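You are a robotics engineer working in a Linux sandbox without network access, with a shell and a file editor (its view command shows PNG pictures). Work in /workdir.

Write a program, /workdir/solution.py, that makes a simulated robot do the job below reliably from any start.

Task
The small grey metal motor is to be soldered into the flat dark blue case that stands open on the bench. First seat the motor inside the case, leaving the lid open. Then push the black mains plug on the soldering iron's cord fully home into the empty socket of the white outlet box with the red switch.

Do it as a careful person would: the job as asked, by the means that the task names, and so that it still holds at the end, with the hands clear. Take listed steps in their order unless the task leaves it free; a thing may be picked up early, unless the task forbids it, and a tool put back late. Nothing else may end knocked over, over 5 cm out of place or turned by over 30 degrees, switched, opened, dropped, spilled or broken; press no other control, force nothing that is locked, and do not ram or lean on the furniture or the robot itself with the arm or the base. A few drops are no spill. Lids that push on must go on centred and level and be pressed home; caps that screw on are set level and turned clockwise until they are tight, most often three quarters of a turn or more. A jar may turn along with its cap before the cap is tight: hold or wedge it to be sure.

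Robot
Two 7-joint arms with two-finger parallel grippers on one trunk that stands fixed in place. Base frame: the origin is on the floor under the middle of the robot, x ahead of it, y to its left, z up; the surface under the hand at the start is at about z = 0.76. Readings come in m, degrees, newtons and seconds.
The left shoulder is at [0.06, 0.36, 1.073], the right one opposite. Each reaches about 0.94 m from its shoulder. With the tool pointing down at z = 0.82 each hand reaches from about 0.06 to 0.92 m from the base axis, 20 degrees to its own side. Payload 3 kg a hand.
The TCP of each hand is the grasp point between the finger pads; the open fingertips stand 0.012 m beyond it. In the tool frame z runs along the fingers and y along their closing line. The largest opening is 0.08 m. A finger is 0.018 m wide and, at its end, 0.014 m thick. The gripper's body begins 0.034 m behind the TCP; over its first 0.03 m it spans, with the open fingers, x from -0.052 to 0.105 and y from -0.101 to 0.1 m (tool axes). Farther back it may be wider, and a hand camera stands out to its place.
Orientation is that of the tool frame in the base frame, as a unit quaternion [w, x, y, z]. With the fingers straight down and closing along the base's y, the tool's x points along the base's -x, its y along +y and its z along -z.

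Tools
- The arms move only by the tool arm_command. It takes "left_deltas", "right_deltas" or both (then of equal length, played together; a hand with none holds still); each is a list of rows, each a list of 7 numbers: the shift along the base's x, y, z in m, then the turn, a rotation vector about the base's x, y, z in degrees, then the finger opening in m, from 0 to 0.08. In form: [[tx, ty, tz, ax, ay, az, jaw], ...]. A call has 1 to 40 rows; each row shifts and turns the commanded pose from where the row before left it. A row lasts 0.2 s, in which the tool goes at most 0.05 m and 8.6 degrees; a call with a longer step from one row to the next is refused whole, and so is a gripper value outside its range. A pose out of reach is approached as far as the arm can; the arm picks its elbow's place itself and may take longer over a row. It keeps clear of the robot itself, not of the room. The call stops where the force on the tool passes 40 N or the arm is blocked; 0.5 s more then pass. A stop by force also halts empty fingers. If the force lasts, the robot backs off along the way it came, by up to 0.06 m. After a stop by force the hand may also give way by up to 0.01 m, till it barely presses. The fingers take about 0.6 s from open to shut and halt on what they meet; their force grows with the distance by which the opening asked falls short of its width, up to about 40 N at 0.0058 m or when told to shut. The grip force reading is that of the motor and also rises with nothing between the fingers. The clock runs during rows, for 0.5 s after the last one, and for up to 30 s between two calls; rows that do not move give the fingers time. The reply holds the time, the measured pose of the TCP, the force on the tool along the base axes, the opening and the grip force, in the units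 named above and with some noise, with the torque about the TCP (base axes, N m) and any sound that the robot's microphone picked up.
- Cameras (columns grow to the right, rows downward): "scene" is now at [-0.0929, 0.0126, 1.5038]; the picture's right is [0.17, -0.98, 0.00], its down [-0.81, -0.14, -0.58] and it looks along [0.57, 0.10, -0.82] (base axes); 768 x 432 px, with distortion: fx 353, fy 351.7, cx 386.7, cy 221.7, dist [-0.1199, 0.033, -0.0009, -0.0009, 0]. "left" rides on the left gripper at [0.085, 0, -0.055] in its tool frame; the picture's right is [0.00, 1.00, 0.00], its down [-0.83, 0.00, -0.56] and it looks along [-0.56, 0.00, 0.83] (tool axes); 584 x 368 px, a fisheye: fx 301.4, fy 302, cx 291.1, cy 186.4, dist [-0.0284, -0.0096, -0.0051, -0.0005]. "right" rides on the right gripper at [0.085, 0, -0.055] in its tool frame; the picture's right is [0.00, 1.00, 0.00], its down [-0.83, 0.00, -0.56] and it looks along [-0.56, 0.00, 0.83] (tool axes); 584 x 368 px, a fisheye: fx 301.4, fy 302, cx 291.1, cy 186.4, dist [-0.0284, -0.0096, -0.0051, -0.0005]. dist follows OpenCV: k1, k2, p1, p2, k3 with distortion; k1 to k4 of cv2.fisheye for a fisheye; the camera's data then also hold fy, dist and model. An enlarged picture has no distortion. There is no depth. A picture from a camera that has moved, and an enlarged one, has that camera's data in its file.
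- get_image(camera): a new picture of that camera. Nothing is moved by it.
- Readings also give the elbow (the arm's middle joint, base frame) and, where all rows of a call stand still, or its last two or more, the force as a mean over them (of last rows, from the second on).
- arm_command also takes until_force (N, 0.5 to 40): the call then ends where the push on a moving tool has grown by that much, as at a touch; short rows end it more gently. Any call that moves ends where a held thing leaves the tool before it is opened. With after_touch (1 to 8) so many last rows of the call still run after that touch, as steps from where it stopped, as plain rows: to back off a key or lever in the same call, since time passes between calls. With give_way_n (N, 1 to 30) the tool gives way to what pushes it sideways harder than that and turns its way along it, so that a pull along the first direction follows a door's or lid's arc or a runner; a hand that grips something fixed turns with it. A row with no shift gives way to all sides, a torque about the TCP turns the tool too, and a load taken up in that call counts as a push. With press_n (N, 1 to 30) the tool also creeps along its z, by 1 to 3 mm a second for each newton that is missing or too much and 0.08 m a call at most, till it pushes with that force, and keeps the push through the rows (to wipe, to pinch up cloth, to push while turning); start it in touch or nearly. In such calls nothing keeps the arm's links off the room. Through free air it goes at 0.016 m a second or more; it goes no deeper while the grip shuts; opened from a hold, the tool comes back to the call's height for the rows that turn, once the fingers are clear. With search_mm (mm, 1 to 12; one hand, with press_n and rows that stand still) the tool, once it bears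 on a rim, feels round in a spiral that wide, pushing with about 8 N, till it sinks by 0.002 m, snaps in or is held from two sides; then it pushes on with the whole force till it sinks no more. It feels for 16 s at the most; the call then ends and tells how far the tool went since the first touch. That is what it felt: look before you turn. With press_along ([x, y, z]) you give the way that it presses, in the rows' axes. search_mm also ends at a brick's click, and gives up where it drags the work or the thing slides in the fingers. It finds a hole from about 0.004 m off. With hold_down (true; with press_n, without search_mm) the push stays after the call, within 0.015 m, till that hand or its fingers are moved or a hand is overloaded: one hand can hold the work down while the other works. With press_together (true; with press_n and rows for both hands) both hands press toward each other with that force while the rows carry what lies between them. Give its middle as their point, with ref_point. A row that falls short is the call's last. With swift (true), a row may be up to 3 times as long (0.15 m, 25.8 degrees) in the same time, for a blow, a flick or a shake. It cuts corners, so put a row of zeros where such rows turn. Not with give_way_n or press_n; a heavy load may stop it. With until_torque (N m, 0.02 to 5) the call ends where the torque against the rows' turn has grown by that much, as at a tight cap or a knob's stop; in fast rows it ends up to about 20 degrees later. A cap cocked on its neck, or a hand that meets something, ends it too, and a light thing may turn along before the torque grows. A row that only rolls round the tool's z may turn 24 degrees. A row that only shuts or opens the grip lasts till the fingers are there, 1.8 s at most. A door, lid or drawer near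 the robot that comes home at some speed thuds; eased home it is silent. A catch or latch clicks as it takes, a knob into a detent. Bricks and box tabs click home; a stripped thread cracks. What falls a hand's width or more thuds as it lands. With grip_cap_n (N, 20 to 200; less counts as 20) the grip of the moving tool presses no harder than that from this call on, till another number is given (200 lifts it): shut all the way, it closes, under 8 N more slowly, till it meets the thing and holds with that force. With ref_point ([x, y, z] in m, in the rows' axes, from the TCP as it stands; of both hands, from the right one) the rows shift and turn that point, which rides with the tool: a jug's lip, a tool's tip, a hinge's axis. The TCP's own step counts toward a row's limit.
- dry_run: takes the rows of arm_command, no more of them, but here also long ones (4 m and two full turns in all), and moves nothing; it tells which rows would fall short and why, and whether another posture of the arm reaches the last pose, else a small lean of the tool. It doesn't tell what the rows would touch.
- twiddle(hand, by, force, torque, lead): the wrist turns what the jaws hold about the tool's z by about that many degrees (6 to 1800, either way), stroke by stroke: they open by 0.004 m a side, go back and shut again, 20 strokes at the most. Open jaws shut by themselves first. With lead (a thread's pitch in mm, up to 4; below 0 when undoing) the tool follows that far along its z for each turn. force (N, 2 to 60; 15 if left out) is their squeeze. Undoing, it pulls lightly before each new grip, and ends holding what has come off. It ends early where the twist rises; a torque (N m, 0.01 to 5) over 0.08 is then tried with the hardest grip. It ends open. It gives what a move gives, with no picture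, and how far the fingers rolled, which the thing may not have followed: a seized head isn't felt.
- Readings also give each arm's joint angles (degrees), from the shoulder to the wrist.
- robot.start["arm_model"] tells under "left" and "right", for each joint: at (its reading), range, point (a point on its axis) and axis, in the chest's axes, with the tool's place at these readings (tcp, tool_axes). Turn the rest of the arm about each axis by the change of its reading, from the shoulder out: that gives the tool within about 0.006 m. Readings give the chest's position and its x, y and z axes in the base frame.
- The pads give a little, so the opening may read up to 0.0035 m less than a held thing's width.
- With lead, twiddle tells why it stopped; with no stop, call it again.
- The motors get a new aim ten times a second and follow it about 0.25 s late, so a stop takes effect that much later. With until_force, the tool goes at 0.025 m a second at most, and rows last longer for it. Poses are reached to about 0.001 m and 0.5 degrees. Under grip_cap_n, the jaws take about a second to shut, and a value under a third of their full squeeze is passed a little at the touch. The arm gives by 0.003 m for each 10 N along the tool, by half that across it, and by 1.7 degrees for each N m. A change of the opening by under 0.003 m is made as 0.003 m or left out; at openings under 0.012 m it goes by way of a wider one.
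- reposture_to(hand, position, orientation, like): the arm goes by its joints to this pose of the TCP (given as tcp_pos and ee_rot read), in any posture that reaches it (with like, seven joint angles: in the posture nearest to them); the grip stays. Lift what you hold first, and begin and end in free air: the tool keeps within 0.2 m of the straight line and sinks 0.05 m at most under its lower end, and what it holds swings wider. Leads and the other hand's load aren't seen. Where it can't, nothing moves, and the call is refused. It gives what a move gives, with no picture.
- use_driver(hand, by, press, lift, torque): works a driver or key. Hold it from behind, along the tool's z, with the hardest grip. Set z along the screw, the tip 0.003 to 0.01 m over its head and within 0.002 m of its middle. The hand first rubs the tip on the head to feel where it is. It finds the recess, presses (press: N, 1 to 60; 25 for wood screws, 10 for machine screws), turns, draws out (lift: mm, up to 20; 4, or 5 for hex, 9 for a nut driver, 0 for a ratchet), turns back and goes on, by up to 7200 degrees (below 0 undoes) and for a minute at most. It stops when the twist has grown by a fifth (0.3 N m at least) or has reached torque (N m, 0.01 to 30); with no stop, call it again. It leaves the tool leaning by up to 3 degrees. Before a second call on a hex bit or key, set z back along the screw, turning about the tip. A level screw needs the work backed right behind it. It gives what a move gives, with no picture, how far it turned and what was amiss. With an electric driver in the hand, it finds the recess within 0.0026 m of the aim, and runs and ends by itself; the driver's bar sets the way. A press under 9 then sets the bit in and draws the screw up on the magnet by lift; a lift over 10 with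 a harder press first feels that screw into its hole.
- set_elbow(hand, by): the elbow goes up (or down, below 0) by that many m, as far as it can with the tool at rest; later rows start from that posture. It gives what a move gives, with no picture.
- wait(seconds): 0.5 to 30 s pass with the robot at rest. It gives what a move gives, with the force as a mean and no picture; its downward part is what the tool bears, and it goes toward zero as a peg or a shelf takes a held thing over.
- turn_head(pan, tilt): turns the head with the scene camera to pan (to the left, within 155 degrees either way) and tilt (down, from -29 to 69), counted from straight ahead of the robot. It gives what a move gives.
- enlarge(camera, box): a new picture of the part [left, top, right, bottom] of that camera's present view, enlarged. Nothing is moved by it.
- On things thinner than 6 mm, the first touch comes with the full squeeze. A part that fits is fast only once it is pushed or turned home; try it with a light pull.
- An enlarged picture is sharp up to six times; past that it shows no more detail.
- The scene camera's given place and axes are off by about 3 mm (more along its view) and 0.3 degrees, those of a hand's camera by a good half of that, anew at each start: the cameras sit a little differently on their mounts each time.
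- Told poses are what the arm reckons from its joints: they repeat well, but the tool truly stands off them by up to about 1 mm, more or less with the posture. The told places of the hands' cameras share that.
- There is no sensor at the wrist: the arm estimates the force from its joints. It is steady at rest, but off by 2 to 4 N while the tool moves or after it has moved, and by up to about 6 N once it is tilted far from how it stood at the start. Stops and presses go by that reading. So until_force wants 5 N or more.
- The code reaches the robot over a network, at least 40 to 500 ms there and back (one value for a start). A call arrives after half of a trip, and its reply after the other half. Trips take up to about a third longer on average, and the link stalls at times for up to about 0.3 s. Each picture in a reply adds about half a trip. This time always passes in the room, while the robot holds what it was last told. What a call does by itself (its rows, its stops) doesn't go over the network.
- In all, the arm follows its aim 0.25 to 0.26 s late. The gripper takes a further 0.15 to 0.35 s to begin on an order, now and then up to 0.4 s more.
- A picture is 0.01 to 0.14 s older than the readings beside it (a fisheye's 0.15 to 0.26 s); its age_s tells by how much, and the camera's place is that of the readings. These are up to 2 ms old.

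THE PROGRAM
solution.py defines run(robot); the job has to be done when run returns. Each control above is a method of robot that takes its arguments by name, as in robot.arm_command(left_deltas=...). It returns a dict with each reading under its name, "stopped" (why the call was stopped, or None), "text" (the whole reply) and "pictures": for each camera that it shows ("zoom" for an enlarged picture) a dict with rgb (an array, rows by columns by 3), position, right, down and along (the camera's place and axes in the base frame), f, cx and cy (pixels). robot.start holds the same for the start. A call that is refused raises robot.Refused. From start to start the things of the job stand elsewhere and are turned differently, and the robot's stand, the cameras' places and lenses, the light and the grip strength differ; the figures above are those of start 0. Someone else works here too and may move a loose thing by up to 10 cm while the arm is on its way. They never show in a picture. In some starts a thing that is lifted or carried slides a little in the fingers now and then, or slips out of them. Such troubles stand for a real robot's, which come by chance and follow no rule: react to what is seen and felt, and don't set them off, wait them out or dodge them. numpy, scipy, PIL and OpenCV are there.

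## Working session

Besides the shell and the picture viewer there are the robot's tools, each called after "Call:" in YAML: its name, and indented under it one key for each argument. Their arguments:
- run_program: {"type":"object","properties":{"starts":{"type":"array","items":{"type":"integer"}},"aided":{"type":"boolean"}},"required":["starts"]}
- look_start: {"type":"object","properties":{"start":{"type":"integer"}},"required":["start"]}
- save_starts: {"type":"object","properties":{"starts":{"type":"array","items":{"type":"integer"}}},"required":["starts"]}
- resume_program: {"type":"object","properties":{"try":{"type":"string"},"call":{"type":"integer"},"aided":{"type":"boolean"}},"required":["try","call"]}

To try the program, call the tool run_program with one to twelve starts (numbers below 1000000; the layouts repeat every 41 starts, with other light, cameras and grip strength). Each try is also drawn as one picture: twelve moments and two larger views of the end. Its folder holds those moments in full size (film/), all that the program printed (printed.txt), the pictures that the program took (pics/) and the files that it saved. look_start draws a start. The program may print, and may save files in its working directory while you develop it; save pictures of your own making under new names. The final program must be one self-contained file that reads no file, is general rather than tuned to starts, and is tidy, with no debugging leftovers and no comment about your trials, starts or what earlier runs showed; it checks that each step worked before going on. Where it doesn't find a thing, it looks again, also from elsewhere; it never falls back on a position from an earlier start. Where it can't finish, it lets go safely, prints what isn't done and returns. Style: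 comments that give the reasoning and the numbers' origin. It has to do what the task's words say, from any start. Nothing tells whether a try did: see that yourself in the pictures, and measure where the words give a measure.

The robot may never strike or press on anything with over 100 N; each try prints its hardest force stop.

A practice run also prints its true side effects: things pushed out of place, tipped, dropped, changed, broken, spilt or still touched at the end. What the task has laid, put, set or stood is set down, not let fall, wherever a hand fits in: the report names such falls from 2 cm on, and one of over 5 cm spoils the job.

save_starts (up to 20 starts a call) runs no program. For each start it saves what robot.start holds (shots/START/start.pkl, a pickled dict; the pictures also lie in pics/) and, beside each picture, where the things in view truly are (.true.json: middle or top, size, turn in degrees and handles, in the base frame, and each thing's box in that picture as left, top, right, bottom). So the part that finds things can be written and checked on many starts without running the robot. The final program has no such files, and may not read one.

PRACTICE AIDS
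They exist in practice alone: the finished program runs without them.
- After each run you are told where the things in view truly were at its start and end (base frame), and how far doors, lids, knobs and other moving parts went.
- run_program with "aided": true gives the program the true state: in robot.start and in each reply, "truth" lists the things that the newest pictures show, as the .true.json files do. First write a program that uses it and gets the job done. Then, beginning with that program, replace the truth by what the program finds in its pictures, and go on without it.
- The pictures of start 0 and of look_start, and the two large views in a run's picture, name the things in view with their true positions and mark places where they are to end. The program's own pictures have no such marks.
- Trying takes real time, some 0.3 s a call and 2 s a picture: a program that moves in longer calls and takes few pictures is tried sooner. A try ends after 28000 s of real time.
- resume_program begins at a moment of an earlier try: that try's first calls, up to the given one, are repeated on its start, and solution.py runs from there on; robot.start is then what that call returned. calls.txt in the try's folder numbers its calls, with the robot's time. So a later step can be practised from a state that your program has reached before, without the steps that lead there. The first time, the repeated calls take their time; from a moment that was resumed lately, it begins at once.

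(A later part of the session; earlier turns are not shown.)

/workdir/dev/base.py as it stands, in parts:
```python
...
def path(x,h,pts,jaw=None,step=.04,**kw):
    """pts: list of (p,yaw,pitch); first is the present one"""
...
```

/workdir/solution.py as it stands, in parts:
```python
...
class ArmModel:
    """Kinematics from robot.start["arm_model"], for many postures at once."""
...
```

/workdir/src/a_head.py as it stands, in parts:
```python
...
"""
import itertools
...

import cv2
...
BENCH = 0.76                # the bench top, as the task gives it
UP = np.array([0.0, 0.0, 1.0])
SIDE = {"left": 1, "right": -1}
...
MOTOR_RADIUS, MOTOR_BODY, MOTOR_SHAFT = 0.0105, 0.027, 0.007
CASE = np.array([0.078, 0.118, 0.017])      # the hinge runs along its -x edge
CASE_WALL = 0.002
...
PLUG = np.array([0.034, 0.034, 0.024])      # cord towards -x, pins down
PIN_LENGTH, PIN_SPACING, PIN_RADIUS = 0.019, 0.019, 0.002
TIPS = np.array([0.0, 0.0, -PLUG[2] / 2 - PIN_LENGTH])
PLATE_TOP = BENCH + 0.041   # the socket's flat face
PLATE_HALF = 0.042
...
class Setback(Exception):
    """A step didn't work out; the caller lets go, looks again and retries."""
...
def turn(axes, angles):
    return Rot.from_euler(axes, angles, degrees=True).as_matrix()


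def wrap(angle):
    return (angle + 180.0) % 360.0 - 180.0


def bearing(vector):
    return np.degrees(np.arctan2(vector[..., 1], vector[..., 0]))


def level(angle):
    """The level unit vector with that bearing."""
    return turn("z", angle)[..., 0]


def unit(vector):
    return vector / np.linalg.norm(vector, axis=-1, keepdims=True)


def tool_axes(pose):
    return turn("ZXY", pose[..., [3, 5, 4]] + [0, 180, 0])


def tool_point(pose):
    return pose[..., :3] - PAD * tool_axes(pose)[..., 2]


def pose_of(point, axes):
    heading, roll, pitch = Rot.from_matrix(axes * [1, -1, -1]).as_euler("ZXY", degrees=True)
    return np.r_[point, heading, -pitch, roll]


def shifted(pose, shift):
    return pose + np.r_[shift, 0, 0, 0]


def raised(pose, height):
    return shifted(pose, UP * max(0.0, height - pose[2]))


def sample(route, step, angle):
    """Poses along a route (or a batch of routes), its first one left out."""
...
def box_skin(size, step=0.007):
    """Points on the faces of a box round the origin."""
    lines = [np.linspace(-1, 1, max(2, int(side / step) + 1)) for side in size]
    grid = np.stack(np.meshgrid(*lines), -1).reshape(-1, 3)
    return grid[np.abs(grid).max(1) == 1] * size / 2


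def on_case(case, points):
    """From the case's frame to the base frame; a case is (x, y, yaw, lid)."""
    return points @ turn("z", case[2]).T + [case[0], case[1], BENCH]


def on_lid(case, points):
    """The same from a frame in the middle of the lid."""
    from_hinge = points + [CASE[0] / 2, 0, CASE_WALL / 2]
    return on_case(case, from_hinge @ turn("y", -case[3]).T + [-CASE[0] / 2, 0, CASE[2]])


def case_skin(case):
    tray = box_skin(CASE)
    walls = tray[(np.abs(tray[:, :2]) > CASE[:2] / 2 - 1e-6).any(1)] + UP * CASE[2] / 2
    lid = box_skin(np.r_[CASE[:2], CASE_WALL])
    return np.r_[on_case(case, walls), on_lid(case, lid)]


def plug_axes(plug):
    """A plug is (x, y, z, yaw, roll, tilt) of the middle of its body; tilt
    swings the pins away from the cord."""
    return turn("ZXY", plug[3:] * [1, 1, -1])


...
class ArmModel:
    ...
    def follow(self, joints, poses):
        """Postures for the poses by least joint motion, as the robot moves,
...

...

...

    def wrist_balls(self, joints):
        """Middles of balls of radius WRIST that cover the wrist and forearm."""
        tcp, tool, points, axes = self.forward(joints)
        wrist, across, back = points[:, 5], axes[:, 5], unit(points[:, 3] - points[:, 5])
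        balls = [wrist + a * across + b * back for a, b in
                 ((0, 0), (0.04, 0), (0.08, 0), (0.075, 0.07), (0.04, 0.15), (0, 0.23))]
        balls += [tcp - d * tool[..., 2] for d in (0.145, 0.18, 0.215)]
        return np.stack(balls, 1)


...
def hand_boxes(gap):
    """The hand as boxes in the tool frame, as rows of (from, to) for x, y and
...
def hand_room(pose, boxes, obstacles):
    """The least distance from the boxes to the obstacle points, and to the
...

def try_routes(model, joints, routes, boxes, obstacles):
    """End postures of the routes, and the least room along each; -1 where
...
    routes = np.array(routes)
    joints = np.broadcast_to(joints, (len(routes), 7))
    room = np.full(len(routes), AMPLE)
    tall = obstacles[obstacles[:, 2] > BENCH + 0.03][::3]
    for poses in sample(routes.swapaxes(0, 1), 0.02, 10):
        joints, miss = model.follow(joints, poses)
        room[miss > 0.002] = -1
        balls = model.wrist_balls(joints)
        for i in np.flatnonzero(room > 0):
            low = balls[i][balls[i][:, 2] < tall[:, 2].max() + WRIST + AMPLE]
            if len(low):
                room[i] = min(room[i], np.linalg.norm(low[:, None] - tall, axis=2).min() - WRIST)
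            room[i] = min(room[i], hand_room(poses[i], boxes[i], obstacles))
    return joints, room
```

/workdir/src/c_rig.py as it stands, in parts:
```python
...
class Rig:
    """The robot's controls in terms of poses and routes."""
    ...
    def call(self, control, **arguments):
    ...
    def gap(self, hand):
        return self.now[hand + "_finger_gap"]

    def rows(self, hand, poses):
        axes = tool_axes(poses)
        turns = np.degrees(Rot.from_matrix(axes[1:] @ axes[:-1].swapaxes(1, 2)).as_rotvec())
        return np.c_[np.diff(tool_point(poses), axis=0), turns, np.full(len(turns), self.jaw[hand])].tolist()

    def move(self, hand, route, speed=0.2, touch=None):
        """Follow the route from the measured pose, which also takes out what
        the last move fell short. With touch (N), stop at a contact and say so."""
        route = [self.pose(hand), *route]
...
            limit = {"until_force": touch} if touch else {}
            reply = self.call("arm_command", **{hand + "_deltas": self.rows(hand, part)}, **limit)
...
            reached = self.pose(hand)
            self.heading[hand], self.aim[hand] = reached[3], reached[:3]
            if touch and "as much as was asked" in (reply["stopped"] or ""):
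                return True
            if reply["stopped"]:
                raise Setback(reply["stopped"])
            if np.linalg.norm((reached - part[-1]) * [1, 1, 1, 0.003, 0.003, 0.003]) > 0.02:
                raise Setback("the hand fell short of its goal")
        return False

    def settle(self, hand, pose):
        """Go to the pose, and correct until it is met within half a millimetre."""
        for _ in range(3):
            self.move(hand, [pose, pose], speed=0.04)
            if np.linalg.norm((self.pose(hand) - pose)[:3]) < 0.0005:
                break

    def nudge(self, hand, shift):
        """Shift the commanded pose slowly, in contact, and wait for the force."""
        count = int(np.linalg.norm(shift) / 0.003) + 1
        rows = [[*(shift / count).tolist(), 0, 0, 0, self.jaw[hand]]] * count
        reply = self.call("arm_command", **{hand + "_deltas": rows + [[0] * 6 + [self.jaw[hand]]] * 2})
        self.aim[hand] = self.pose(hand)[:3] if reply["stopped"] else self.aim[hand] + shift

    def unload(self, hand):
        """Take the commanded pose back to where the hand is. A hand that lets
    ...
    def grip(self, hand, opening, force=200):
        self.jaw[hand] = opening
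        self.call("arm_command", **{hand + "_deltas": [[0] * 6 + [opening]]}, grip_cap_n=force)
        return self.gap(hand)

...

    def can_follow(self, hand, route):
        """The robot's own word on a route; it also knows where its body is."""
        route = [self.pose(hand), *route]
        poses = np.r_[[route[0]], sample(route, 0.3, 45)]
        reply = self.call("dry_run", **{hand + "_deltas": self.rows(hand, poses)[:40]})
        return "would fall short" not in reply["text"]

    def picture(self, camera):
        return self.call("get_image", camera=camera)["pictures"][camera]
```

```bash
cd /workdir; ls src; python3 - <<'E'
import re
p='src/c_rig.py'; s=open(p).read()
old=s[s.index("        poses = np.r_[[route[0]], sample(route, 0.2 * speed"):s.index("            reached = self.pose(hand)")]
new='''        poses = np.r_[[route[0]], sample(route, 0.2 * speed, min(7.0, 60 * speed))]
        for first in range(0, len(poses) - 1, 40):
            part = poses[first:first + 41]
            limit = {"until_force": touch} if touch else {}
            reply = self.call("arm_command", **{hand + "_deltas": self.rows(hand, part)}, **limit)
            self.heading[hand] = (part[:, 3].min() + part[:, 3].max()) / 2
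'''
s=s.replace(old,new); open(p,'w').write(s)
p='src/a_head.py'; s=open(p).read()
s=s.replace('''def try_routes(model, joints, routes, boxes, obstacles):
    """End postures of the routes, and the least room along each; -1 where
    the arm can't follow. Routes are indexed by route, waypoint, coordinate."""''','''def try_routes(model, joints, routes, boxes, obstacles):
    """End postures of the routes, and the least room along each; -1 where
    the arm can't follow. All routes have the same number of waypoints, and
    each has its own boxes."""''').replace("hand_room(poses[i], boxes, obstacles)","hand_room(poses[i], boxes[i], obstacles)")
s=s.replace('''    def wrist_balls(self''','''    def overreach(self, pose):
        """How much too far the pose is. By the model, the wrist lies 0.207 up
        the tool's axis and 0.088 off it, and 0.719 from the shoulder with a
        straight elbow; 0.711 leaves the elbow some 17 degrees of bend."""
        fingers = tool_axes(pose)[:, 2]
        way = tool_point(pose) - 0.207 * fingers - self.points[1]
        return np.hypot(way @ fingers, np.linalg.norm(np.cross(way, fingers)) - 0.088) - 0.711

    def drawn_in(self, pose):
        """The pose, drawn towards the shoulder until it is easy to reach."""
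        inward = unit((self.points[1] - pose[:3]) * [1, 1, 0])
        return shifted(pose, inward * max(0.0, self.overreach(pose) + 0.02))

    def wrist_balls(self''')
s=s.replace("import itertools\n","import itertools\nfrom collections import namedtuple\n")
open(p,'w').write(s)
E
cat > src/e_job.py <<'E'
# ---------------------------------------------------------------- planning

# A leg is a route, the boxes that travel along it, and the room it must have.
Leg = namedtuple("Leg", "route boxes least")
Plan = namedtuple("Plan", "cost hand opening legs grasp")
CLOSE, CLEAR = 0.002, 0.010     # least room next to a thing, and on the way
HOVER = BENCH + 0.15            # the fingertips then pass 4 cm over the lid
MOTOR_LOAD = np.array([[(-0.022, 0.022), (-0.012, 0.012), (-0.010, 0.020)]])
PLUG_LOAD = np.array([[(-0.035, 0.035), (-0.018, 0.018), (-0.015, 0.040)]])


def windings(pose, hand):
    """The pose with each count of whole turns that the wrist might manage."""
    for turns in range(-2, 3):
        heading = wrap(pose[3]) + 360 * turns
        if -110 < heading * SIDE[hand] < 310:
            yield np.r_[pose[:3], heading, pose[4:]]


def tightness(room):
    """The cost of passing close by: nothing from 15 mm on, 1 at a touch."""
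    return max(0.0, 1 - room / 0.015)


def way_out(pose, boxes, obstacles, case):
    """The best of a few straight ways out of a grasp: (room, pose at its end).
    Leaning away from the lid comes first, as it keeps the cord off it too."""
    lid = on_lid(case, box_skin(np.r_[CASE[:2], 0.0]))
    away = pose[:3] - lid[np.linalg.norm(lid - pose[:3], axis=1).argmin()]
    ways = [UP, -tool_axes(pose)[:, 2], unit(UP + 0.45 * unit(away * [1, 1, 0]))]
    if np.linalg.norm(away) < 0.08:
        ways.reverse()
    rooms = [min(hand_room(shifted(pose, way * d), boxes, obstacles) for d in (0, 0.015, 0.03, 0.05, 0.07, 0.09))
             for way in ways]
    best = int(np.argmax(np.minimum(rooms, 0.015) - 0.001 * np.arange(3)))
    return rooms[best], shifted(pose, ways[best] * 0.09)


def upright(pose):
    return np.r_[pose[:4], 0, 0]


E
cat > src/f_steps.py <<'E'
# ----------------------------------------------------------------- the job

class Job:
    def __init__(self, robot):
        self.rig = Rig(robot)
        self.seen = Scene(self.rig)
        self.failed_grasps = []

    # ---- getting about

    def transit(self, hand, goal):
        """A route over everything on the bench. The hand turns with the fingers
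        straight down, where it reaches equally far at every heading."""
        model, start = self.rig.models[hand], self.rig.pose(hand)
        if np.abs(goal - start)[3] < 30 and np.linalg.norm((goal - start)[:3]) < 0.06:
            return list(np.linspace(start, goal, 5))
        start_high, goal_high = raised(start, HOVER), raised(goal, HOVER + 0.03)
        return [start, start_high, model.drawn_in(upright(raised(start, HOVER + 0.03))),
                model.drawn_in(upright(goal_high)), goal]

    def go(self, hand, goal):
        """Take the empty hand to a pose in free air; by its joints if a straight
        way is out of the wrist's range."""
        if np.abs((self.rig.pose(hand) - goal) * [1, 1, 1, 0.002, 0.002, 0.002]).max() < 0.01:
            return
        self.rig.jaw[hand] = 0.08
        route = self.transit(hand, goal)
        if self.rig.can_follow(hand, route[1:]):
            self.rig.move(hand, route[1:] + [goal], speed=0.24)
        else:
            self.rig.move(hand, [raised(route[2], HOVER + 0.1)])
            self.rig.swing(hand, goal)

    def rest(self, hand):
        """Out of the other arm's way, with the camera looking across the bench."""
        self.go(hand, np.array([0.36, 0.56 * SIDE[hand], 1.08, 115 * SIDE[hand], -20, 0]))

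    def survey(self, *things):
        """Look at the bench from both sides and from the head."""
        if self.seen.socket is None:
            for hand in SIDE:
                self.rest(hand)
            self.seen.find_socket()
        x, y = self.seen.socket[:2]
        for hand, side in SIDE.items():
            self.go(hand, np.array([x - 0.28, y + 0.21 * side, 1.05, 90 * side, 0, 0]))
        self.seen.survey(things)

    # ---- choosing a grasp

    def choose(self, plans, obstacles):
        """The cheapest plan that the model and the robot can both follow."""
        plans, passed = sorted(plans, key=lambda plan: plan.cost)[:400], []
        while plans or passed:
            if passed and (not plans or passed[0].cost <= plans[0].cost + 0.15):
                plan = passed.pop(0)
                if self.rig.can_follow(plan.hand, [pose for leg in plan.legs for pose in leg.route[1:]]):
                    return plan
                continue
            hand = plans[0].hand
            batch = [plan for plan in plans if plan.hand == hand][:20]
            plans = [plan for plan in plans if not any(plan is taken for taken in batch)]
            passed = sorted(passed + self.rehearse(batch, obstacles), key=lambda plan: plan.cost)
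        return None

    def rehearse(self, batch, obstacles):
        """Those of one hand's plans that pass on the model, at their full cost."""
        hand = batch[0].hand
        joints = self.rig.joints(hand)
        for i in range(len(batch[0].legs)):
            legs = [plan.legs[i] for plan in batch]
            joints, rooms = try_routes(self.rig.models[hand], joints, [leg.route for leg in legs],
                                       [leg.boxes for leg in legs], obstacles)
            fits = rooms > legs[0].least
            batch = [plan._replace(cost=plan.cost + 0.3 * tightness(room - legs[0].least))
                     for plan, room, fit in zip(batch, rooms, fits) if fit]
            joints = joints[fits]
            if not batch:
                break
        return batch

    def pick_plans(self, hand, grasp, cost, openings, obstacles):
        """Plans up to the lift for one grasp: over to it, and down and up."""
        for opening in openings:
            boxes = hand_boxes(opening)
            if self.rig.models[hand].overreach(grasp) > 0 or hand_room(grasp, boxes, obstacles) < CLOSE:
                continue
            room, out = way_out(grasp, boxes, obstacles, self.seen.case)
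            if room < CLOSE:
                continue
            extra = tightness(room) + 15 * (openings[0] - opening)
            extra += sum(0.5 for failed in self.failed_grasps if np.abs(wrap(failed - grasp)[3:5]).max() < 8)
            for wound in windings(grasp, hand):
                back = np.r_[out[:3], wound[3:]]
                there = self.transit(hand, raised(back, HOVER))
                legs = [Leg(there, hand_boxes(0.08), CLEAR), Leg([there[-1], back, wound, back], boxes, CLOSE)]
                travel = np.linalg.norm((there[-1] - there[0]) * [1, 1, 1, 0.002, 0.002, 0.002])
                yield Plan(cost + extra + 0.3 * min(travel, 0.4), hand, opening, legs, wound)

    def fetch(self, thing, make_plan, width, force):
        """Go over the thing, look at it again from there, as it may have been
        moved meanwhile, and take it. Returns the plan with the rest of the way."""
        rig, looked_from = self.rig, None
        for _ in range(5):
            plan = make_plan()
            if plan is None:
                raise Setback(f"found no way to take the {thing}")
            hand, hover = plan.hand, plan.legs[0].route[-1]
            if hand == looked_from and np.abs((rig.pose(hand) - hover) * [1, 1, 1, 0.002, 0.002, 0.002]).max() < 0.04:
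                break
            self.rest("left" if hand == "right" else "right")
            rig.jaw[hand] = 0.08
            rig.move(hand, plan.legs[0].route[1:] + [hover], speed=0.24)
            self.seen.look_closely(hand, thing)
            looked_from = hand
        else:
            raise Setback(f"the {thing} doesn't stay put")
        back, near = plan.legs[1].route[1], 0.75 * plan.grasp + 0.25 * plan.legs[1].route[1]
        rig.jaw[hand] = plan.opening
        rig.move(hand, [hover, hover, back, back], speed=0.12)
        rig.move(hand, [near], speed=0.08)
        if rig.move(hand, [plan.grasp], speed=0.025, touch=10) and (rig.pose(hand) - plan.grasp)[2] > 0.004:
            self.failed_grasps.append(plan.grasp)
            raise Setback(f"the fingers met something above the {thing}")
        if not width[0] < rig.grip(hand, 0.0, force) < width[1]:
            self.failed_grasps.append(plan.grasp)
            raise Setback(f"the fingers didn't close on the {thing} as they should")
        rig.move(hand, [near, back], speed=0.08)
        return plan

    # ---- the motor

    def motor_places(self, obstacles):
        """Hand poses that lay the motor down near the middle of the case, as
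        (cost, pose, pose above it). The hand is far wider than the case, so
        its long side must run along the lid, and it leans away from it."""
        places, boxes = [], hand_boxes(0.036)
        for heading, pitch, x in itertools.product((0, -25, 25, 180, 155, 205), range(-30, 46, 15), (0.002, 0.009)):
            spot = on_case(self.seen.case, np.array([x, 0, CASE_WALL + MOTOR_RADIUS + pad_lift(pitch)]))
            pose = np.r_[spot, self.seen.case[2] + heading, pitch, 0]
            if hand_room(pose, boxes, obstacles) > 0.004:
                room, out = way_out(pose, boxes, obstacles, self.seen.case)
                if room > 0.004:
                    places.append((1.5 * tightness(room) + 15 * x + 0.1 * (heading % 180 != 0), pose, out))
        return places

    def motor_carries(self, plan, start, places):
        """The plan, carried on from the pose start to each of the places."""
        model, boxes = self.rig.models[plan.hand], hand_boxes(0.036)
        for cost, place, out in places:
            # A motor that is let go askew drops at one end: 4 mm at 15 degrees.
            askew = abs(place[4] - plan.grasp[4])
            if askew > 16 or model.overreach(place) > 0:
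                continue
            place = shifted(place, UP * 0.012 * np.sin(np.radians(askew)))
            for wound in windings(place, plan.hand):
                above = raised(np.r_[out[:3], wound[3:]], HOVER - 0.02)
                turned = np.r_[start[:2], above[2], wound[3], 0, 0]
                way = [start, raised(start, above[2]), model.drawn_in(upright(raised(start, above[2]))),
                       model.drawn_in((turned + above) / 2), above]
                legs = [Leg(way, np.r_[boxes, MOTOR_LOAD], CLEAR),
                        Leg([above, np.r_[out[:3], wound[3:]], wound], boxes, CLOSE)]
                yield plan._replace(cost=plan.cost + cost + 0.02 * askew + 0.001 * abs(wound[3] - start[3]),
                                    legs=plan.legs + legs)

    def motor_plan(self):
        """Across the motor's body if there is room, else by its ends. The plug
        and the cord come to no harm if brushed, so they are given up last."""
        motor = self.seen.motor
        for obstacles in (self.seen.obstacles("plug", "cord"), self.seen.obstacles("plug"), self.seen.obstacles()):
            places, plans = self.motor_places(obstacles), []
            for hand, aside, pitch in itertools.product(SIDE, (0, 180, 90, 270), range(-30, 46, 15)):
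                by_ends = aside % 180 != 0
                spot = motor[:3] + UP * pad_lift(pitch) + by_ends * level(motor[3]) * MOTOR_SHAFT / 2
                grasp = np.r_[spot, motor[3] + aside, pitch, 0]
                cost = 0.9 * by_ends + 0.004 * abs(pitch) - 0.5 * SIDE[hand] * motor[1]
                for plan in self.pick_plans(hand, grasp, cost + 0.3, (0.046,) if by_ends else (0.04, 0.03), obstacles):
                    plans += self.motor_carries(plan, plan.legs[1].route[-1], places)
            plan = self.choose(plans, obstacles)
            if plan:
                return plan
        return None

    def seat_motor(self):
        rig = self.rig
        plan = self.fetch("motor", self.motor_plan, (0.017, 0.036), 200)
        hand = plan.hand
        for _ in range(3):
            rig.move(hand, plan.legs[-2].route[1:] + plan.legs[-2].route[-1:], speed=0.15)
            if self.seen.case_stayed(hand):
                break
            obstacles = self.seen.obstacles("plug")
            plans = self.motor_carries(plan._replace(legs=[]), rig.pose(hand), self.motor_places(obstacles))
            plan = self.choose(list(plans), obstacles)
            if plan is None:
                raise Setback("found no way into the case")
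        _, out, place = plan.legs[-1].route
        rig.move(hand, [out, 0.8 * place + 0.2 * out], speed=0.08)
        rig.move(hand, [place], speed=0.02, touch=6)
        if rig.gap(hand) < 0.015 or (rig.pose(hand) - place)[2] > 0.008:
            raise Setback("the motor didn't come down on the case's floor")
        rig.grip(hand, rig.gap(hand) + 0.012)
        rig.move(hand, [out, raised(out, HOVER)], speed=0.08)

    # ---- the plug

    def least_pitch(self, hand, body):
        """The least pitch at which the hand reaches the seated plug. body is
        where the plug's middle lies from the pads, the plug standing upright."""
        socket = self.seen.socket
        pads = socket[:3] + UP * PLUG[2] / 2 - turn("z", socket[3]) @ body
        pitches = [pitch for pitch in range(10, 56)
                   if self.rig.models[hand].overreach(np.r_[pads, socket[3], pitch, 0]) < 0]
        return min(pitches, default=None)

    def at_outlet(self, place):
        """A point given from the middle of the socket's face, x away from the robot."""
        return self.seen.socket[:3] + turn("z", self.seen.socket[3]) @ place

    def plug_carries(self, plan, start, pitch, body):
        """The plan, carried on from the pose start to the front of the outlet.
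        The plug goes round the case the way its cord came, so that the cord
        isn't drawn across the lid."""
        model, case, yaw = self.rig.models[plan.hand], self.seen.case, self.seen.socket[3]
        front = np.r_[self.at_outlet(WAITING), yaw, pitch, 0]
        seated = np.r_[self.at_outlet(UP * PLUG[2] / 2 - body), yaw, pitch, 0]
        edge = np.r_[self.at_outlet(np.array([-PLATE_HALF, 0, 0.020]) - body), yaw, pitch, 0]
        ends = np.array([start[:2], front[:2]]) - case[:2]
        angles = np.linspace(self.seen.plug_bearing(start), bearing(ends[1]), 6)[1:5]
        radii = np.maximum(np.linspace(*np.linalg.norm(ends, axis=1), 6)[1:5], 0.12)
        round_case = np.r_[case[:2], 0] + level(angles[:, None]) * radii[:, None]
        for height in (0.13, 0.19):
            lifted = raised(start, BENCH + height)
            way = [start, lifted, model.drawn_in(upright(lifted))]
            for spot, turned, pitched in zip(round_case, (0.3, 0.7, 1, 1), (0, 0, 0.4, 0.8)):
                heading = start[3] + turned * (yaw - start[3])
                way.append(model.drawn_in(np.r_[spot[:2], lifted[2], heading, pitched * pitch, 0]))
            way.append(model.drawn_in(raised(front, lifted[2])))
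            legs = [Leg(way, np.r_[hand_boxes(PLUG[1]), PLUG_LOAD], CLEAR),
                    Leg([way[-1], front, edge, shifted(seated, UP * 0.02), seated], hand_boxes(PLUG[1]), CLOSE)]
            yield plan._replace(cost=plan.cost + 3 * height + 0.001 * abs(start[3]), legs=plan.legs + legs)

    def plug_plan(self):
        """The fingers close along the line of the pins, on the plug's rear half,
        which adds to the reach. Best is the hand on the cord's side: the cord
        then leaves the socket towards the robot and stays from under the plug."""
        plug, plans = self.seen.plug, []
        obstacles = self.seen.obstacles("motor")
        for hand in SIDE:
            body = np.array([0.008, 0, -0.003])
            if (self.least_pitch(hand, body) or 90) > 36:
                body[0] = 0.011
            least = self.least_pitch(hand, body)
            if least is None:
                continue
            for flip, pitch in itertools.product((0, 180), [*range(-30, least - 3, 10), least + 3, least + 10]):
                axes = plug_axes(plug) @ turn("z", flip)
                grasp = pose_of(plug[:3] - axes @ body, axes @ tool_axes(np.array([0, 0, 0, 0, pitch, 0.0])))
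                if abs(grasp[5]) > 25 or not -40 < grasp[4] < 60:
                    continue
                swing = max(0, least - pitch)
                cost = 0.01 * max(least, pitch) + 0.15 * (swing > 0) + (swing / 50) ** 2
                cost += (flip > 0) * (3.0 if self.seen.cord_loops else 0.8)
                for plan in self.pick_plans(hand, grasp, cost, (0.05, 0.043), obstacles):
                    plans += self.plug_carries(plan, plan.legs[1].route[-1], max(least + 3, pitch), body)
        return self.choose(plans, obstacles)

    def pose_for(self, hand, held, tips, tilt):
        """The hand pose that brings the pins' tips to a place at the outlet, the
        plug being tilted by so much (pins forward)."""
        pose = np.r_[0, 0, 0, self.seen.socket[3] - held.yaw, held.pitch + tilt, 0]
        pose[:3] = self.at_outlet(np.array(tips)) - tool_axes(pose) @ held.tips
        return pose

    def swing_plug(self, hand, held, wanted):
        """Push the pins against the edge of the socket's plate, so that the plug
        turns between the pads; the lightest grip lets it at about 7 N. The hand
        moves on an arc about the tips, 25 degrees at most before the next look."""
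        rig = self.rig
        pitch = np.clip(held.pitch + 40, wanted - 10, wanted + 3)
        first = pitch - held.pitch
        last = max(first - 25, pitch - wanted) - 3      # pads and arm give by 3 degrees
        wall, depth = -PLATE_HALF - PIN_RADIUS, -0.009
        rig.grip(hand, 0.0, 20)
        start = self.pose_for(hand, held, (wall - 0.005, 0, depth), first)
        rig.move(hand, [raised(start, rig.pose(hand)[2])], speed=0.05)
        rig.settle(hand, start)
        arc = []
        for tilt in np.linspace(first, last, 5):
            swung = held._replace(pitch=pitch - tilt, tips=turn("y", tilt - first) @ held.tips)
            arc.append(self.pose_for(hand, swung, (wall + 0.0005, 0, depth), tilt))
        rig.move(hand, arc, speed=0.008, touch=22)
        rig.move(hand, [shifted(rig.pose(hand), -0.008 * level(start[3]))], speed=0.04)
        rig.grip(hand, 0.0)

    def straighten_plug(self, hand):
        """Swing the plug until the socket is in reach; returns how it is held."""
        rig = self.rig
        for _ in range(6):
            held = self.seen.held_plug(hand)
            body = tool_axes(np.array([0, 0, 0, 0, held.pitch, 0.0])) @ held.tips - TIPS
            least = self.least_pitch(hand, body)
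            if least is None:
                break
            if held.pitch >= least - 1:
                return held
            self.swing_plug(hand, held, least + 3)
            waiting = np.r_[self.at_outlet(WAITING), rig.pose(hand)[3:]]
            rig.move(hand, [waiting, waiting], speed=0.05)
        raise Setback("the plug can't be brought to an angle that reaches the socket")

    def enter_socket(self, hand, held):
        """Lower the pins into the holes. What is least sure is the plug's tilt in
        the fingers, so further tries go forward and back. Returns the hand's
        height at which the tips are level with the face."""
        rig = self.rig
        for dx, dy in ((0, 0), (0.0015, 0), (-0.0015, 0), (0.003, 0), (-0.003, 0), (0, 0.0015), (0, -0.0015)):
            level_with = self.pose_for(hand, held, (dx, dy, 0), 0)
            rig.settle(hand, shifted(level_with, UP * 0.004))
            rig.move(hand, [shifted(level_with, UP * -0.010)], speed=0.01, touch=12)
            if level_with[2] - rig.pose(hand)[2] > 0.003:
                return level_with[2]
            rig.move(hand, [shifted(rig.pose(hand), UP * 0.005)], speed=0.04)
        raise Setback("the pins didn't find the holes")

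    def push(self, hand, rest_force):
        """Press down with up to 33 N: the task names 25, and the robot stops at 40.
        The stretched arm gives about 1 mm a newton downward but is over ten
        times stiffer along its length, and pressing swings it outward."""
        rig = self.rig
        outward = unit((rig.pose(hand)[:3] - rig.models[hand].points[1]) * [1, 1, 0])
        for _ in range(25):
            force = rig.force(hand) - rest_force
            if force[2] > 31 or (rig.snapped and force[2] > 18):
                break
            step = np.clip((33 - force[2]) / 3500, 0.0015, 0.005)
            rig.nudge(hand, -UP * step + outward * (np.clip(force @ outward, -15, 15) / 25000 - 0.1 * step))
        rig.unload(hand)

    def plug_in(self):
        rig = self.rig
        plan = self.fetch("plug", self.plug_plan, (0.031, 0.0368), 200)
        hand = plan.hand
        rig.move(hand, plan.legs[-2].route[1:], speed=0.15)
        front = plan.legs[-1].route[1]
        rig.move(hand, [front, front], speed=0.08)
        held = self.straighten_plug(hand)
        # Low over the plate, so that its edge holds the hanging cord back.
        before = self.pose_for(hand, held, (-PLATE_HALF - 0.008, 0, 0.003), 0)
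        rig.move(hand, [before], speed=0.05)
        rig.move(hand, [self.pose_for(hand, held, (0, 0, 0.003), 0)], speed=0.04)
        rest_force = rig.force(hand)
        rig.snapped = False
        face = self.enter_socket(hand, held)
        for _ in range(3):
            self.push(hand, rest_force)
            self.note("pushed", hand, face - rig.pose(hand)[2], rig.snapped)
            if rig.snapped:
                break
            # A plug tilted by over 2 degrees jams. Let go of, it stands up in the
            # holes by itself; it is taken higher, as it may have slid in the pads.
            rig.grip(hand, PLUG[1] + 0.006)
            rig.move(hand, [shifted(rig.pose(hand), UP * 0.002)], speed=0.02)
            rig.grip(hand, 0.0)
        rig.grip(hand, PLUG[1] + 0.014)
        pose = rig.pose(hand)
        rig.move(hand, [shifted(pose, UP * 0.04), rig.models[hand].drawn_in(raised(pose, HOVER))], speed=0.08)

    def note(self, *a):
        pass


def pad_lift(pitch):
    """How far over a lying motor's axis the pads take it, so that the lowest
    corner of the 18 mm pads stays 3 mm over what the motor lies on."""
    angle = np.radians(abs(pitch))
    return 0.009 * (np.cos(angle) + np.sin(angle)) + 0.003 - MOTOR_RADIUS


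# Where the pads wait, from the socket: the camera then looks down on the holes.
WAITING = np.array([-0.068, 0.0, 0.040])
E
python3 - <<'E'
p='/workdir/src/c_rig.py'; s=open(p).read()
s=s.replace('''    def can_follow(''','''    def swing(self, hand, pose):
        """Go to a pose by the joints, in the posture that the model finds from
        the start posture."""
        model = self.models[hand]
        joints, start = model.zero[None], pose_of(model.tcp, model.tool)
        start[3] = 180 * SIDE[hand]
        for step in sample([start, pose], 0.03, 10):
            joints, _ = model.follow(joints, step[None])
        x, y, z, w = Rot.from_matrix(tool_axes(pose)).as_quat()
        self.call("reposture_to", hand=hand, position=tool_point(pose).tolist(),
                  orientation=[w, x, y, z], like=joints[0].tolist())
        self.heading[hand], self.aim[hand] = pose[3], pose[:3]

    def can_follow(''')
open(p,'w').write(s)
E
cat > dev/aided.py <<'E'
import pickle, time
Held = namedtuple("Held", "tips pitch yaw")
def project(c,P):
    d=np.atleast_2d(P)-c['position']
    x,y,z=d@c['right'],d@c['down'],d@c['along']
    k=c.get('dist'); fy=c.get('fy',c['f'])
    if c.get('model')=='fisheye':
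        r=np.hypot(x,y); t=np.arctan2(r,z); td=t*(1+k[0]*t**2+k[1]*t**4+k[2]*t**6+k[3]*t**8); u,v=x/r*td,y/r*td
    else:
        u,v=x/z,y/z
        if c.get('model')=='radial':
            r2=u*u+v*v; g=1+k[0]*r2+k[1]*r2**2+k[4]*r2**3
            u,v=u*g+2*k[2]*u*v+k[3]*(r2+2*u*u),v*g+k[2]*(r2+2*v*v)+2*k[3]*u*v
    return np.c_[c['cx']+c['f']*u,c['cy']+fy*v]
T={}
_call=Rig.call
def _c(self,control,**kw):
    r=_call(self,control,**kw)
    for t in r.get('truth',[]) or []: T[t['name']]=t
    tx=r['text']
    if control!='dry_run' and ((r['stopped'] and 'as much as' not in r['stopped']) or 'leant' in tx or 'out of reach' in tx or 'thud' in tx):
        print(r['clock'],control,[l[:110] for l in tx.split('\n') if not l.startswith(('left_','right_','chest','head','clock')) and 'joints allow' not in l])
    return r
Rig.call=_c
LOOPS={(.696,.156),(.752,.159),(.714,.081),(.705,-.01),(.688,-.067),(.718,.007),(.73,.04),(.654,.091),(.672,.144),(.577,.163),(.619,.047)}
class Scene:
    def __init__(s,rig):
        s.rig=rig; s.socket=None; s.n=0; s.shots={}
        for t in rig.robot.start['truth']: T[t['name']]=t
    def keep(s,name,pic):
        s.n+=1; d=dict(pic); d['truth']=dict(T); d['poses']={h:s.rig.pose(h) for h in SIDE}; d['gaps']={h:s.rig.gap(h) for h in SIDE}
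        pickle.dump(d,open(f'p{s.n:02d}_{name}.pkl','wb')); cv2.imwrite(f'p{s.n:02d}_{name}.jpg',pic['rgb'][...,::-1])
    def full(s,cam,name):
        s.shots[cam]=s.rig.picture(cam); s.keep(f'{name}_{cam}_full',s.shots[cam])
    def zoom(s,cam,P,radius,name):
        c=s.shots[cam]; u,v=project(c,np.array(P))[0]; H,W=c['rgb'].shape[:2]
        half=min(max(c['f']*radius/np.linalg.norm(P-c['position']),40),H/2-1); u=np.clip(u,half,W-half-1); v=np.clip(v,half,H-half-1)
        z=s.rig.call('enlarge',camera=cam,box=[int(u-half),int(v-half),int(u+half),int(v+half)])['pictures']['zoom']; s.keep(f'{name}_{cam}',z)
    def update(s):
        c=T['flat bit case']; s.case=np.r_[c['centre'][:2],c['yaw'],T.get('bit case lid',{}).get('now',95.)]
        m=T['small motor']; s.motor=np.r_[np.array(m['centre'])-level(m['yaw'])*.0035+[0,0,.0005],m['yaw']]
        t=T['soldering iron plug']; tilt=-t['tilt'] if t['tilt']>20 else 0
        s.plug=np.r_[t['centre'],t['yaw']+90,0,tilt]; s.plug[:3]+=plug_axes(s.plug)[:,2]*.0095
    def find_socket(s):
        s.rig.call('turn_head',pan=0,tilt=46); s.full('scene','first')
        s.socket=np.r_[T['socket']['centre'][:2],PLATE_TOP,0]; s.zoom('scene',np.array([.7,0,.76]),.4,'area'); s.zoom('scene',s.socket[:3],.11,'socket')
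        s.cord_loops=tuple(T['soldering iron plug']['centre'][:2]) in LOOPS; s.front=tuple(T['soldering iron plug']['centre'][:2])==(.66,-.068)
    def survey(s,things):
        for cam in('scene','left','right'): s.full(cam,'survey')
        s.update()
        for t in things:
            for cam in('scene','left','right'): s.zoom(cam,getattr(s,t)[:3],.06,t)
    def look_closely(s,hand,thing):
        s.full(hand,'close'); s.update(); s.zoom(hand,getattr(s,thing)[:3],.06,'close'+thing)
    def case_stayed(s,hand):
        old=s.case; s.full(hand,'overcase'); s.update(); return np.abs((old-s.case)*[1,1,.001,.001]).max()<.003
    def obstacles(s,*soft):
        P=[case_skin(s.case),s.socket[:3]+[0,-.027,-.026]+box_skin(np.array([.09,.146,.03]),.01)]
        if 'plug' in soft: P.append(s.plug[:3]+box_skin(PLUG)@plug_axes(s.plug).T)
        return np.concatenate(P)
    def plug_bearing(s,p):
        b=bearing(p[:2]-s.case[:2]); return b+360 if b<-135 or (b<0 and s.front) else b
    def held_plug(s,hand):
        s.full(hand,'held'); pose=s.rig.pose(hand); s.zoom(hand,pose[:3]+[.02,0,0],.045,'held'); t=T['soldering iron plug']
        c=np.array(t['centre']); tilt=t['tilt']; fwd=(c-pose[:3])[0]
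        if tilt<12 and fwd<.0075: tilt=-tilt
        pl=np.r_[c,0,0,tilt]; tips=c-plug_axes(pl)[:,2]*.0215
        print('held',t['centre'],t['yaw'],tilt,'hand',pose.round(3))
        return Held(tool_axes(pose).T@(tips-pose[:3]),pose[4]-tilt,0.)
def _note(s,what,hand,*a):
    t=T['soldering iron plug']; print(what,np.round(a,4),t['centre'],t['tilt'])
    if not s.rig.snapped:
        o='left' if hand=='right' else 'right'; s.seen.full(hand,'stall'); s.seen.zoom(hand,s.seen.socket[:3],.05,'stall')
Job.note=_note
_choose=Job.choose
def _ch(s,plans,obs):
    t=time.time(); p=_choose(s,plans,obs)
    print('plan',len(plans),f'{time.time()-t:.0f}s',p and (p.hand,round(p.cost,2),p.opening,p.grasp[3:5].round(),p.legs[-1].route[-1][3:5].round(),round(p.legs[-2].route[-1][2],2)))
    return p
Job.choose=_ch
def run(robot):
    j=Job(robot)
    try:
        j.survey('motor','plug'); j.seat_motor()
        j.survey('motor','plug'); j.plug_in()
        j.survey('plug')
    except Setback as e: print('SETBACK',e)
    j.seen.full('scene','end'); j.seen.zoom('scene',j.seen.socket[:3]-[.12,0,0],.2,'end')
E
cat > dev/build_aided.sh <<'E'
cd /workdir; cat src/a_head.py src/c_rig.py src/e_job.py src/f_steps.py dev/aided.py > solution.py
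E
sh dev/build_aided.sh; python3 -c "import solution"
```

```text
a_head.py
c_rig.py
```

```bash
cd /workdir; cat > dev/mock.py <<'E'
import sys,json,pickle,time,importlib; sys.path.insert(0,'/workdir')
import numpy as np
import solution as S
from scipy.spatial.transform import Rotation as Rot
def truth(s):
    T={}
    for c in ['scene','left','right']:
        for t in json.load(open(f'/workdir/shots/{s}/pics/000_{c}.true.json'))['things']: T.setdefault(t['name'],t)
    return T
class Mock:
    class Refused(Exception): pass
    def __init__(s,n):
        s.start=pickle.load(open(f'/workdir/shots/{n}/start.pkl','rb')); s.start['truth']=list(truth(n).values()); s.st=dict(s.start); s.st['text']=''
        s.m={h:S.ArmModel(s.start['arm_model'][h],np.array(s.start['chest position'])) for h in S.SIDE}
    def arm_command(s,**kw):
        for h in S.SIDE:
            for r in kw.get(h+'_deltas',[]):
                assert np.linalg.norm(r[:3])<=.05 and np.linalg.norm(r[3:6])<=8.6
                w,x,y,z=s.st[h+'_ee_rot']; R=Rot.from_rotvec(r[3:6],degrees=True)*Rot.from_quat([x,y,z,w]); p=np.array(s.st[h+'_tcp_pos'])+r[:3]
                q,miss=s.m[h].follow(np.array([s.st[h+'_joint angles']]),S.pose_of(p+.004*R.as_matrix()[:,2],R.as_matrix())[None])
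                assert miss[0]<.005,(h,p)
                x,y,z,w=R.as_quat(); s.st.update({h+'_ee_rot':[w,x,y,z],h+'_tcp_pos':p,h+'_joint angles':q[0]})
        return dict(s.st)
    def dry_run(s,**kw): return {'text':'','stopped':None}
    def turn_head(s,**kw): return dict(s.st)
if __name__=='__main__':
  S.Scene.full=lambda *a:None; S.Scene.zoom=lambda *a:None
  for n in map(int,sys.argv[1:]) if sys.argv[1:] else range(30):
    S.T.clear(); j=S.Job(Mock(n)); j.survey(); print(n,end=' '); j.motor_plan(); print('  ',end=' '); j.plug_plan()
E
time python3 dev/mock.py 2>&1 | tail -70
```

```text
0 plan 644 0s ('right', np.float64(0.77), 0.04, array([-128.,  -15.]), array([-93., -15.]), np.float64(0.89))
   plan 16 0s ('left', np.float64(1.73), 0.05, array([-50.,  33.]), array([ 0., 33.]), np.float64(0.89))
1 plan 476 0s ('left', np.float64(0.75), 0.04, array([191., -15.]), array([198., -15.]), np.float64(0.89))
   plan 20 0s ('left', np.float64(2.12), 0.05, array([ 10., -20.]), array([ 0., 34.]), np.float64(0.89))
2 plan 480 0s ('left', np.float64(0.94), 0.04, array([ 88., -15.]), array([ -5., -15.]), np.float64(0.89))
   plan 92 0s ('left', np.float64(0.95), 0.05, array([104.,  33.]), array([ 0., 33.]), np.float64(0.89))
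3 plan 552 0s ('right', np.float64(0.75), 0.04, array([-46., -15.]), array([-107.,  -15.]), np.float64(0.89))
   plan 48 0s ('left', np.float64(0.99), 0.05, array([-33.,  33.]), array([ 0., 33.]), np.float64(0.89))
4 plan 60 1s None
plan 60 1s None
plan 80 1s None
   plan 12 0s ('left', np.float64(2.84), 0.05, array([-16., -20.]), array([ 0., 33.]), np.float64(0.89))
5 plan 686 0s ('left', np.float64(0.6), 0.04, array([ 99., -15.]), array([ 99., -15.]), np.float64(0.89))
   plan 64 0s ('left', np.float64(1.14), 0.05, array([91., 20.]), array([ 0., 34.]), np.float64(0.89))
6 plan 480 0s ('left', np.float64(0.77), 0.04, array([108., -15.]), array([ 55., -15.]), np.float64(0.89))
   plan 12 0s ('right', np.float64(2.55), 0.05, array([-31., -20.]), array([ 0., 39.]), np.float64(0.89))
7 plan 348 0s ('left', np.float64(0.65), 0.04, array([ 55., -15.]), array([116., -15.]), np.float64(0.89))
   plan 36 0s ('left', np.float64(1.76), 0.05, array([81., 33.]), array([ 0., 33.]), np.float64(0.89))
8 plan 290 0s ('left', np.float64(0.84), 0.04, array([ -4., -15.]), array([169., -15.]), np.float64(0.89))
   plan 16 0s ('left', np.float64(1.05), 0.05, array([235.,  25.]), array([ 0., 25.]), np.float64(0.89))
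9 plan 112 0s ('left', np.float64(1.72), 0.04, array([-71., -15.]), array([ 12., -15.]), np.float64(0.89))
   plan 20 0s ('left', np.float64(1.06), 0.05, array([ 1., 34.]), array([ 0., 34.]), np.float64(0.89))
10 plan 116 0s ('left', np.float64(1.84), 0.046, array([ 99., -15.]), array([277., -15.]), np.float64(0.89))
   plan 52 0s ('left', np.float64(1.41), 0.05, array([94., -0.]), array([ 0., 33.]), np.float64(0.89))
11 plan 344 0s ('right', np.float64(1.4), 0.04, array([-287.,   30.]), array([-271.,   30.]), np.float64(0.89))
   plan 60 0s ('left', np.float64(1.3), 0.05, array([245.,  20.]), array([ 0., 33.]), np.float64(0.89))
12 plan 372 0s ('left', np.float64(0.97), 0.04, array([ 46., -15.]), array([ 67., -15.]), np.float64(0.89))
   plan 32 0s ('left', np.float64(0.91), 0.05, array([22., 33.]), array([ 0., 33.]), np.float64(0.89))
13 plan 276 0s ('left', np.float64(0.73), 0.04, array([ 40., -15.]), array([ 64., -15.]), np.float64(0.89))
   plan 52 0s ('left', np.float64(1.21), 0.05, array([166.,  20.]), array([ 0., 34.]), np.float64(0.89))
14 plan 312 0s ('right', np.float64(0.86), 0.04, array([-155.,  -15.]), array([-128.,  -15.]), np.float64(0.89))
   plan 44 0s ('right', np.float64(0.88), 0.05, array([-91.,  24.]), array([ 0., 24.]), np.float64(0.89))
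15 plan 574 0s ('left', np.float64(0.69), 0.04, array([256., -15.]), array([241., -15.]), np.float64(0.89))
   plan 12 0s ('right', np.float64(4.31), 0.05, array([36., -0.]), array([ 0., 30.]), np.float64(0.89))
16 plan 349 0s ('right', np.float64(0.97), 0.04, array([-202.,  -15.]), array([-53., -15.]), np.float64(0.89))
   plan 84 0s ('left', np.float64(0.85), 0.05, array([95., 25.]), array([ 0., 25.]), np.float64(0.89))
17 plan 353 0s ('right', np.float64(0.9), 0.04, array([-146.,  -15.]), array([-193.,  -15.]), np.float64(0.89))
   plan 72 1s None
18 plan 544 0s ('right', np.float64(0.83), 0.04, array([-107.,  -15.]), array([-177.,  -15.]), np.float64(0.89))
   plan 60 0s ('left', np.float64(1.17), 0.05, array([168.,  20.]), array([ 0., 33.]), np.float64(0.89))
19 plan 529 0s ('right', np.float64(0.96), 0.04, array([-209.,  -15.]), array([-116.,  -15.]), np.float64(0.89))
   plan 68 0s ('right', np.float64(1.29), 0.05, array([-226.,   39.]), array([ 0., 39.]), np.float64(0.89))
20 plan 526 0s ('left', np.float64(0.76), 0.04, array([ 37., -15.]), array([ 84., -15.]), np.float64(0.89))
   plan 44 0s ('left', np.float64(1.3), 0.05, array([149.,  10.]), array([ 0., 33.]), np.float64(0.89))
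21 plan 11 0s ('left', np.float64(3.22), 0.046, array([205.,  30.]), array([34., 45.]), np.float64(0.89))
   plan 40 0s ('left', np.float64(2.91), 0.043, array([ 73., -30.]), array([ 0., 33.]), np.float64(0.89))
22 plan 274 0s ('left', np.float64(1.66), 0.04, array([258., -15.]), array([236., -15.]), np.float64(0.89))
   plan 52 0s ('right', np.float64(1.48), 0.05, array([-202.,   10.]), array([ 0., 30.]), np.float64(0.95))
23 plan 12 0s ('left', np.float64(2.83), 0.04, array([152.,   0.]), array([ 91., -15.]), np.float64(0.89))
   plan 0 0s None
24 plan 114 0s ('left', np.float64(1.2), 0.04, array([-49., -15.]), array([-31., -15.]), np.float64(0.89))
   plan 0 0s None
25 plan 600 0s ('left', np.float64(0.75), 0.04, array([293., -15.]), array([242., -15.]), np.float64(0.89))
   plan 48 0s ('left', np.float64(1.32), 0.05, array([135.,  10.]), array([ 0., 34.]), np.float64(0.89))
26 plan 480 1s ('right', np.float64(1.03), 0.04, array([-84., -15.]), array([ 16., -15.]), np.float64(0.89))
   plan 64 0s ('left', np.float64(0.89), 0.05, array([-29.,  33.]), array([ 0., 33.]), np.float64(0.89))
27 plan 406 0s ('left', np.float64(1.77), 0.04, array([186., -15.]), array([227., -15.]), np.float64(0.89))
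   plan 56 0s ('left', np.float64(1.41), 0.05, array([211.,  10.]), array([ 0., 34.]), np.float64(0.89))
28 plan 544 0s ('left', np.float64(0.75), 0.04, array([259., -15.]), array([201., -15.]), np.float64(0.89))
   plan 96 0s ('right', np.float64(0.93), 0.05, array([-74.,  30.]), array([ 0., 30.]), np.float64(0.89))
29 plan 410 0s ('left', np.float64(1.77), 0.04, array([-69., -15.]), array([ 79., -15.]), np.float64(0.89))
   plan 24 0s ('left', np.float64(1.87), 0.05, array([22., 20.]), array([ 0., 33.]), np.float64(0.89))
real	0m31.613s
user	0m31.642s
sys	0m0.068s
```

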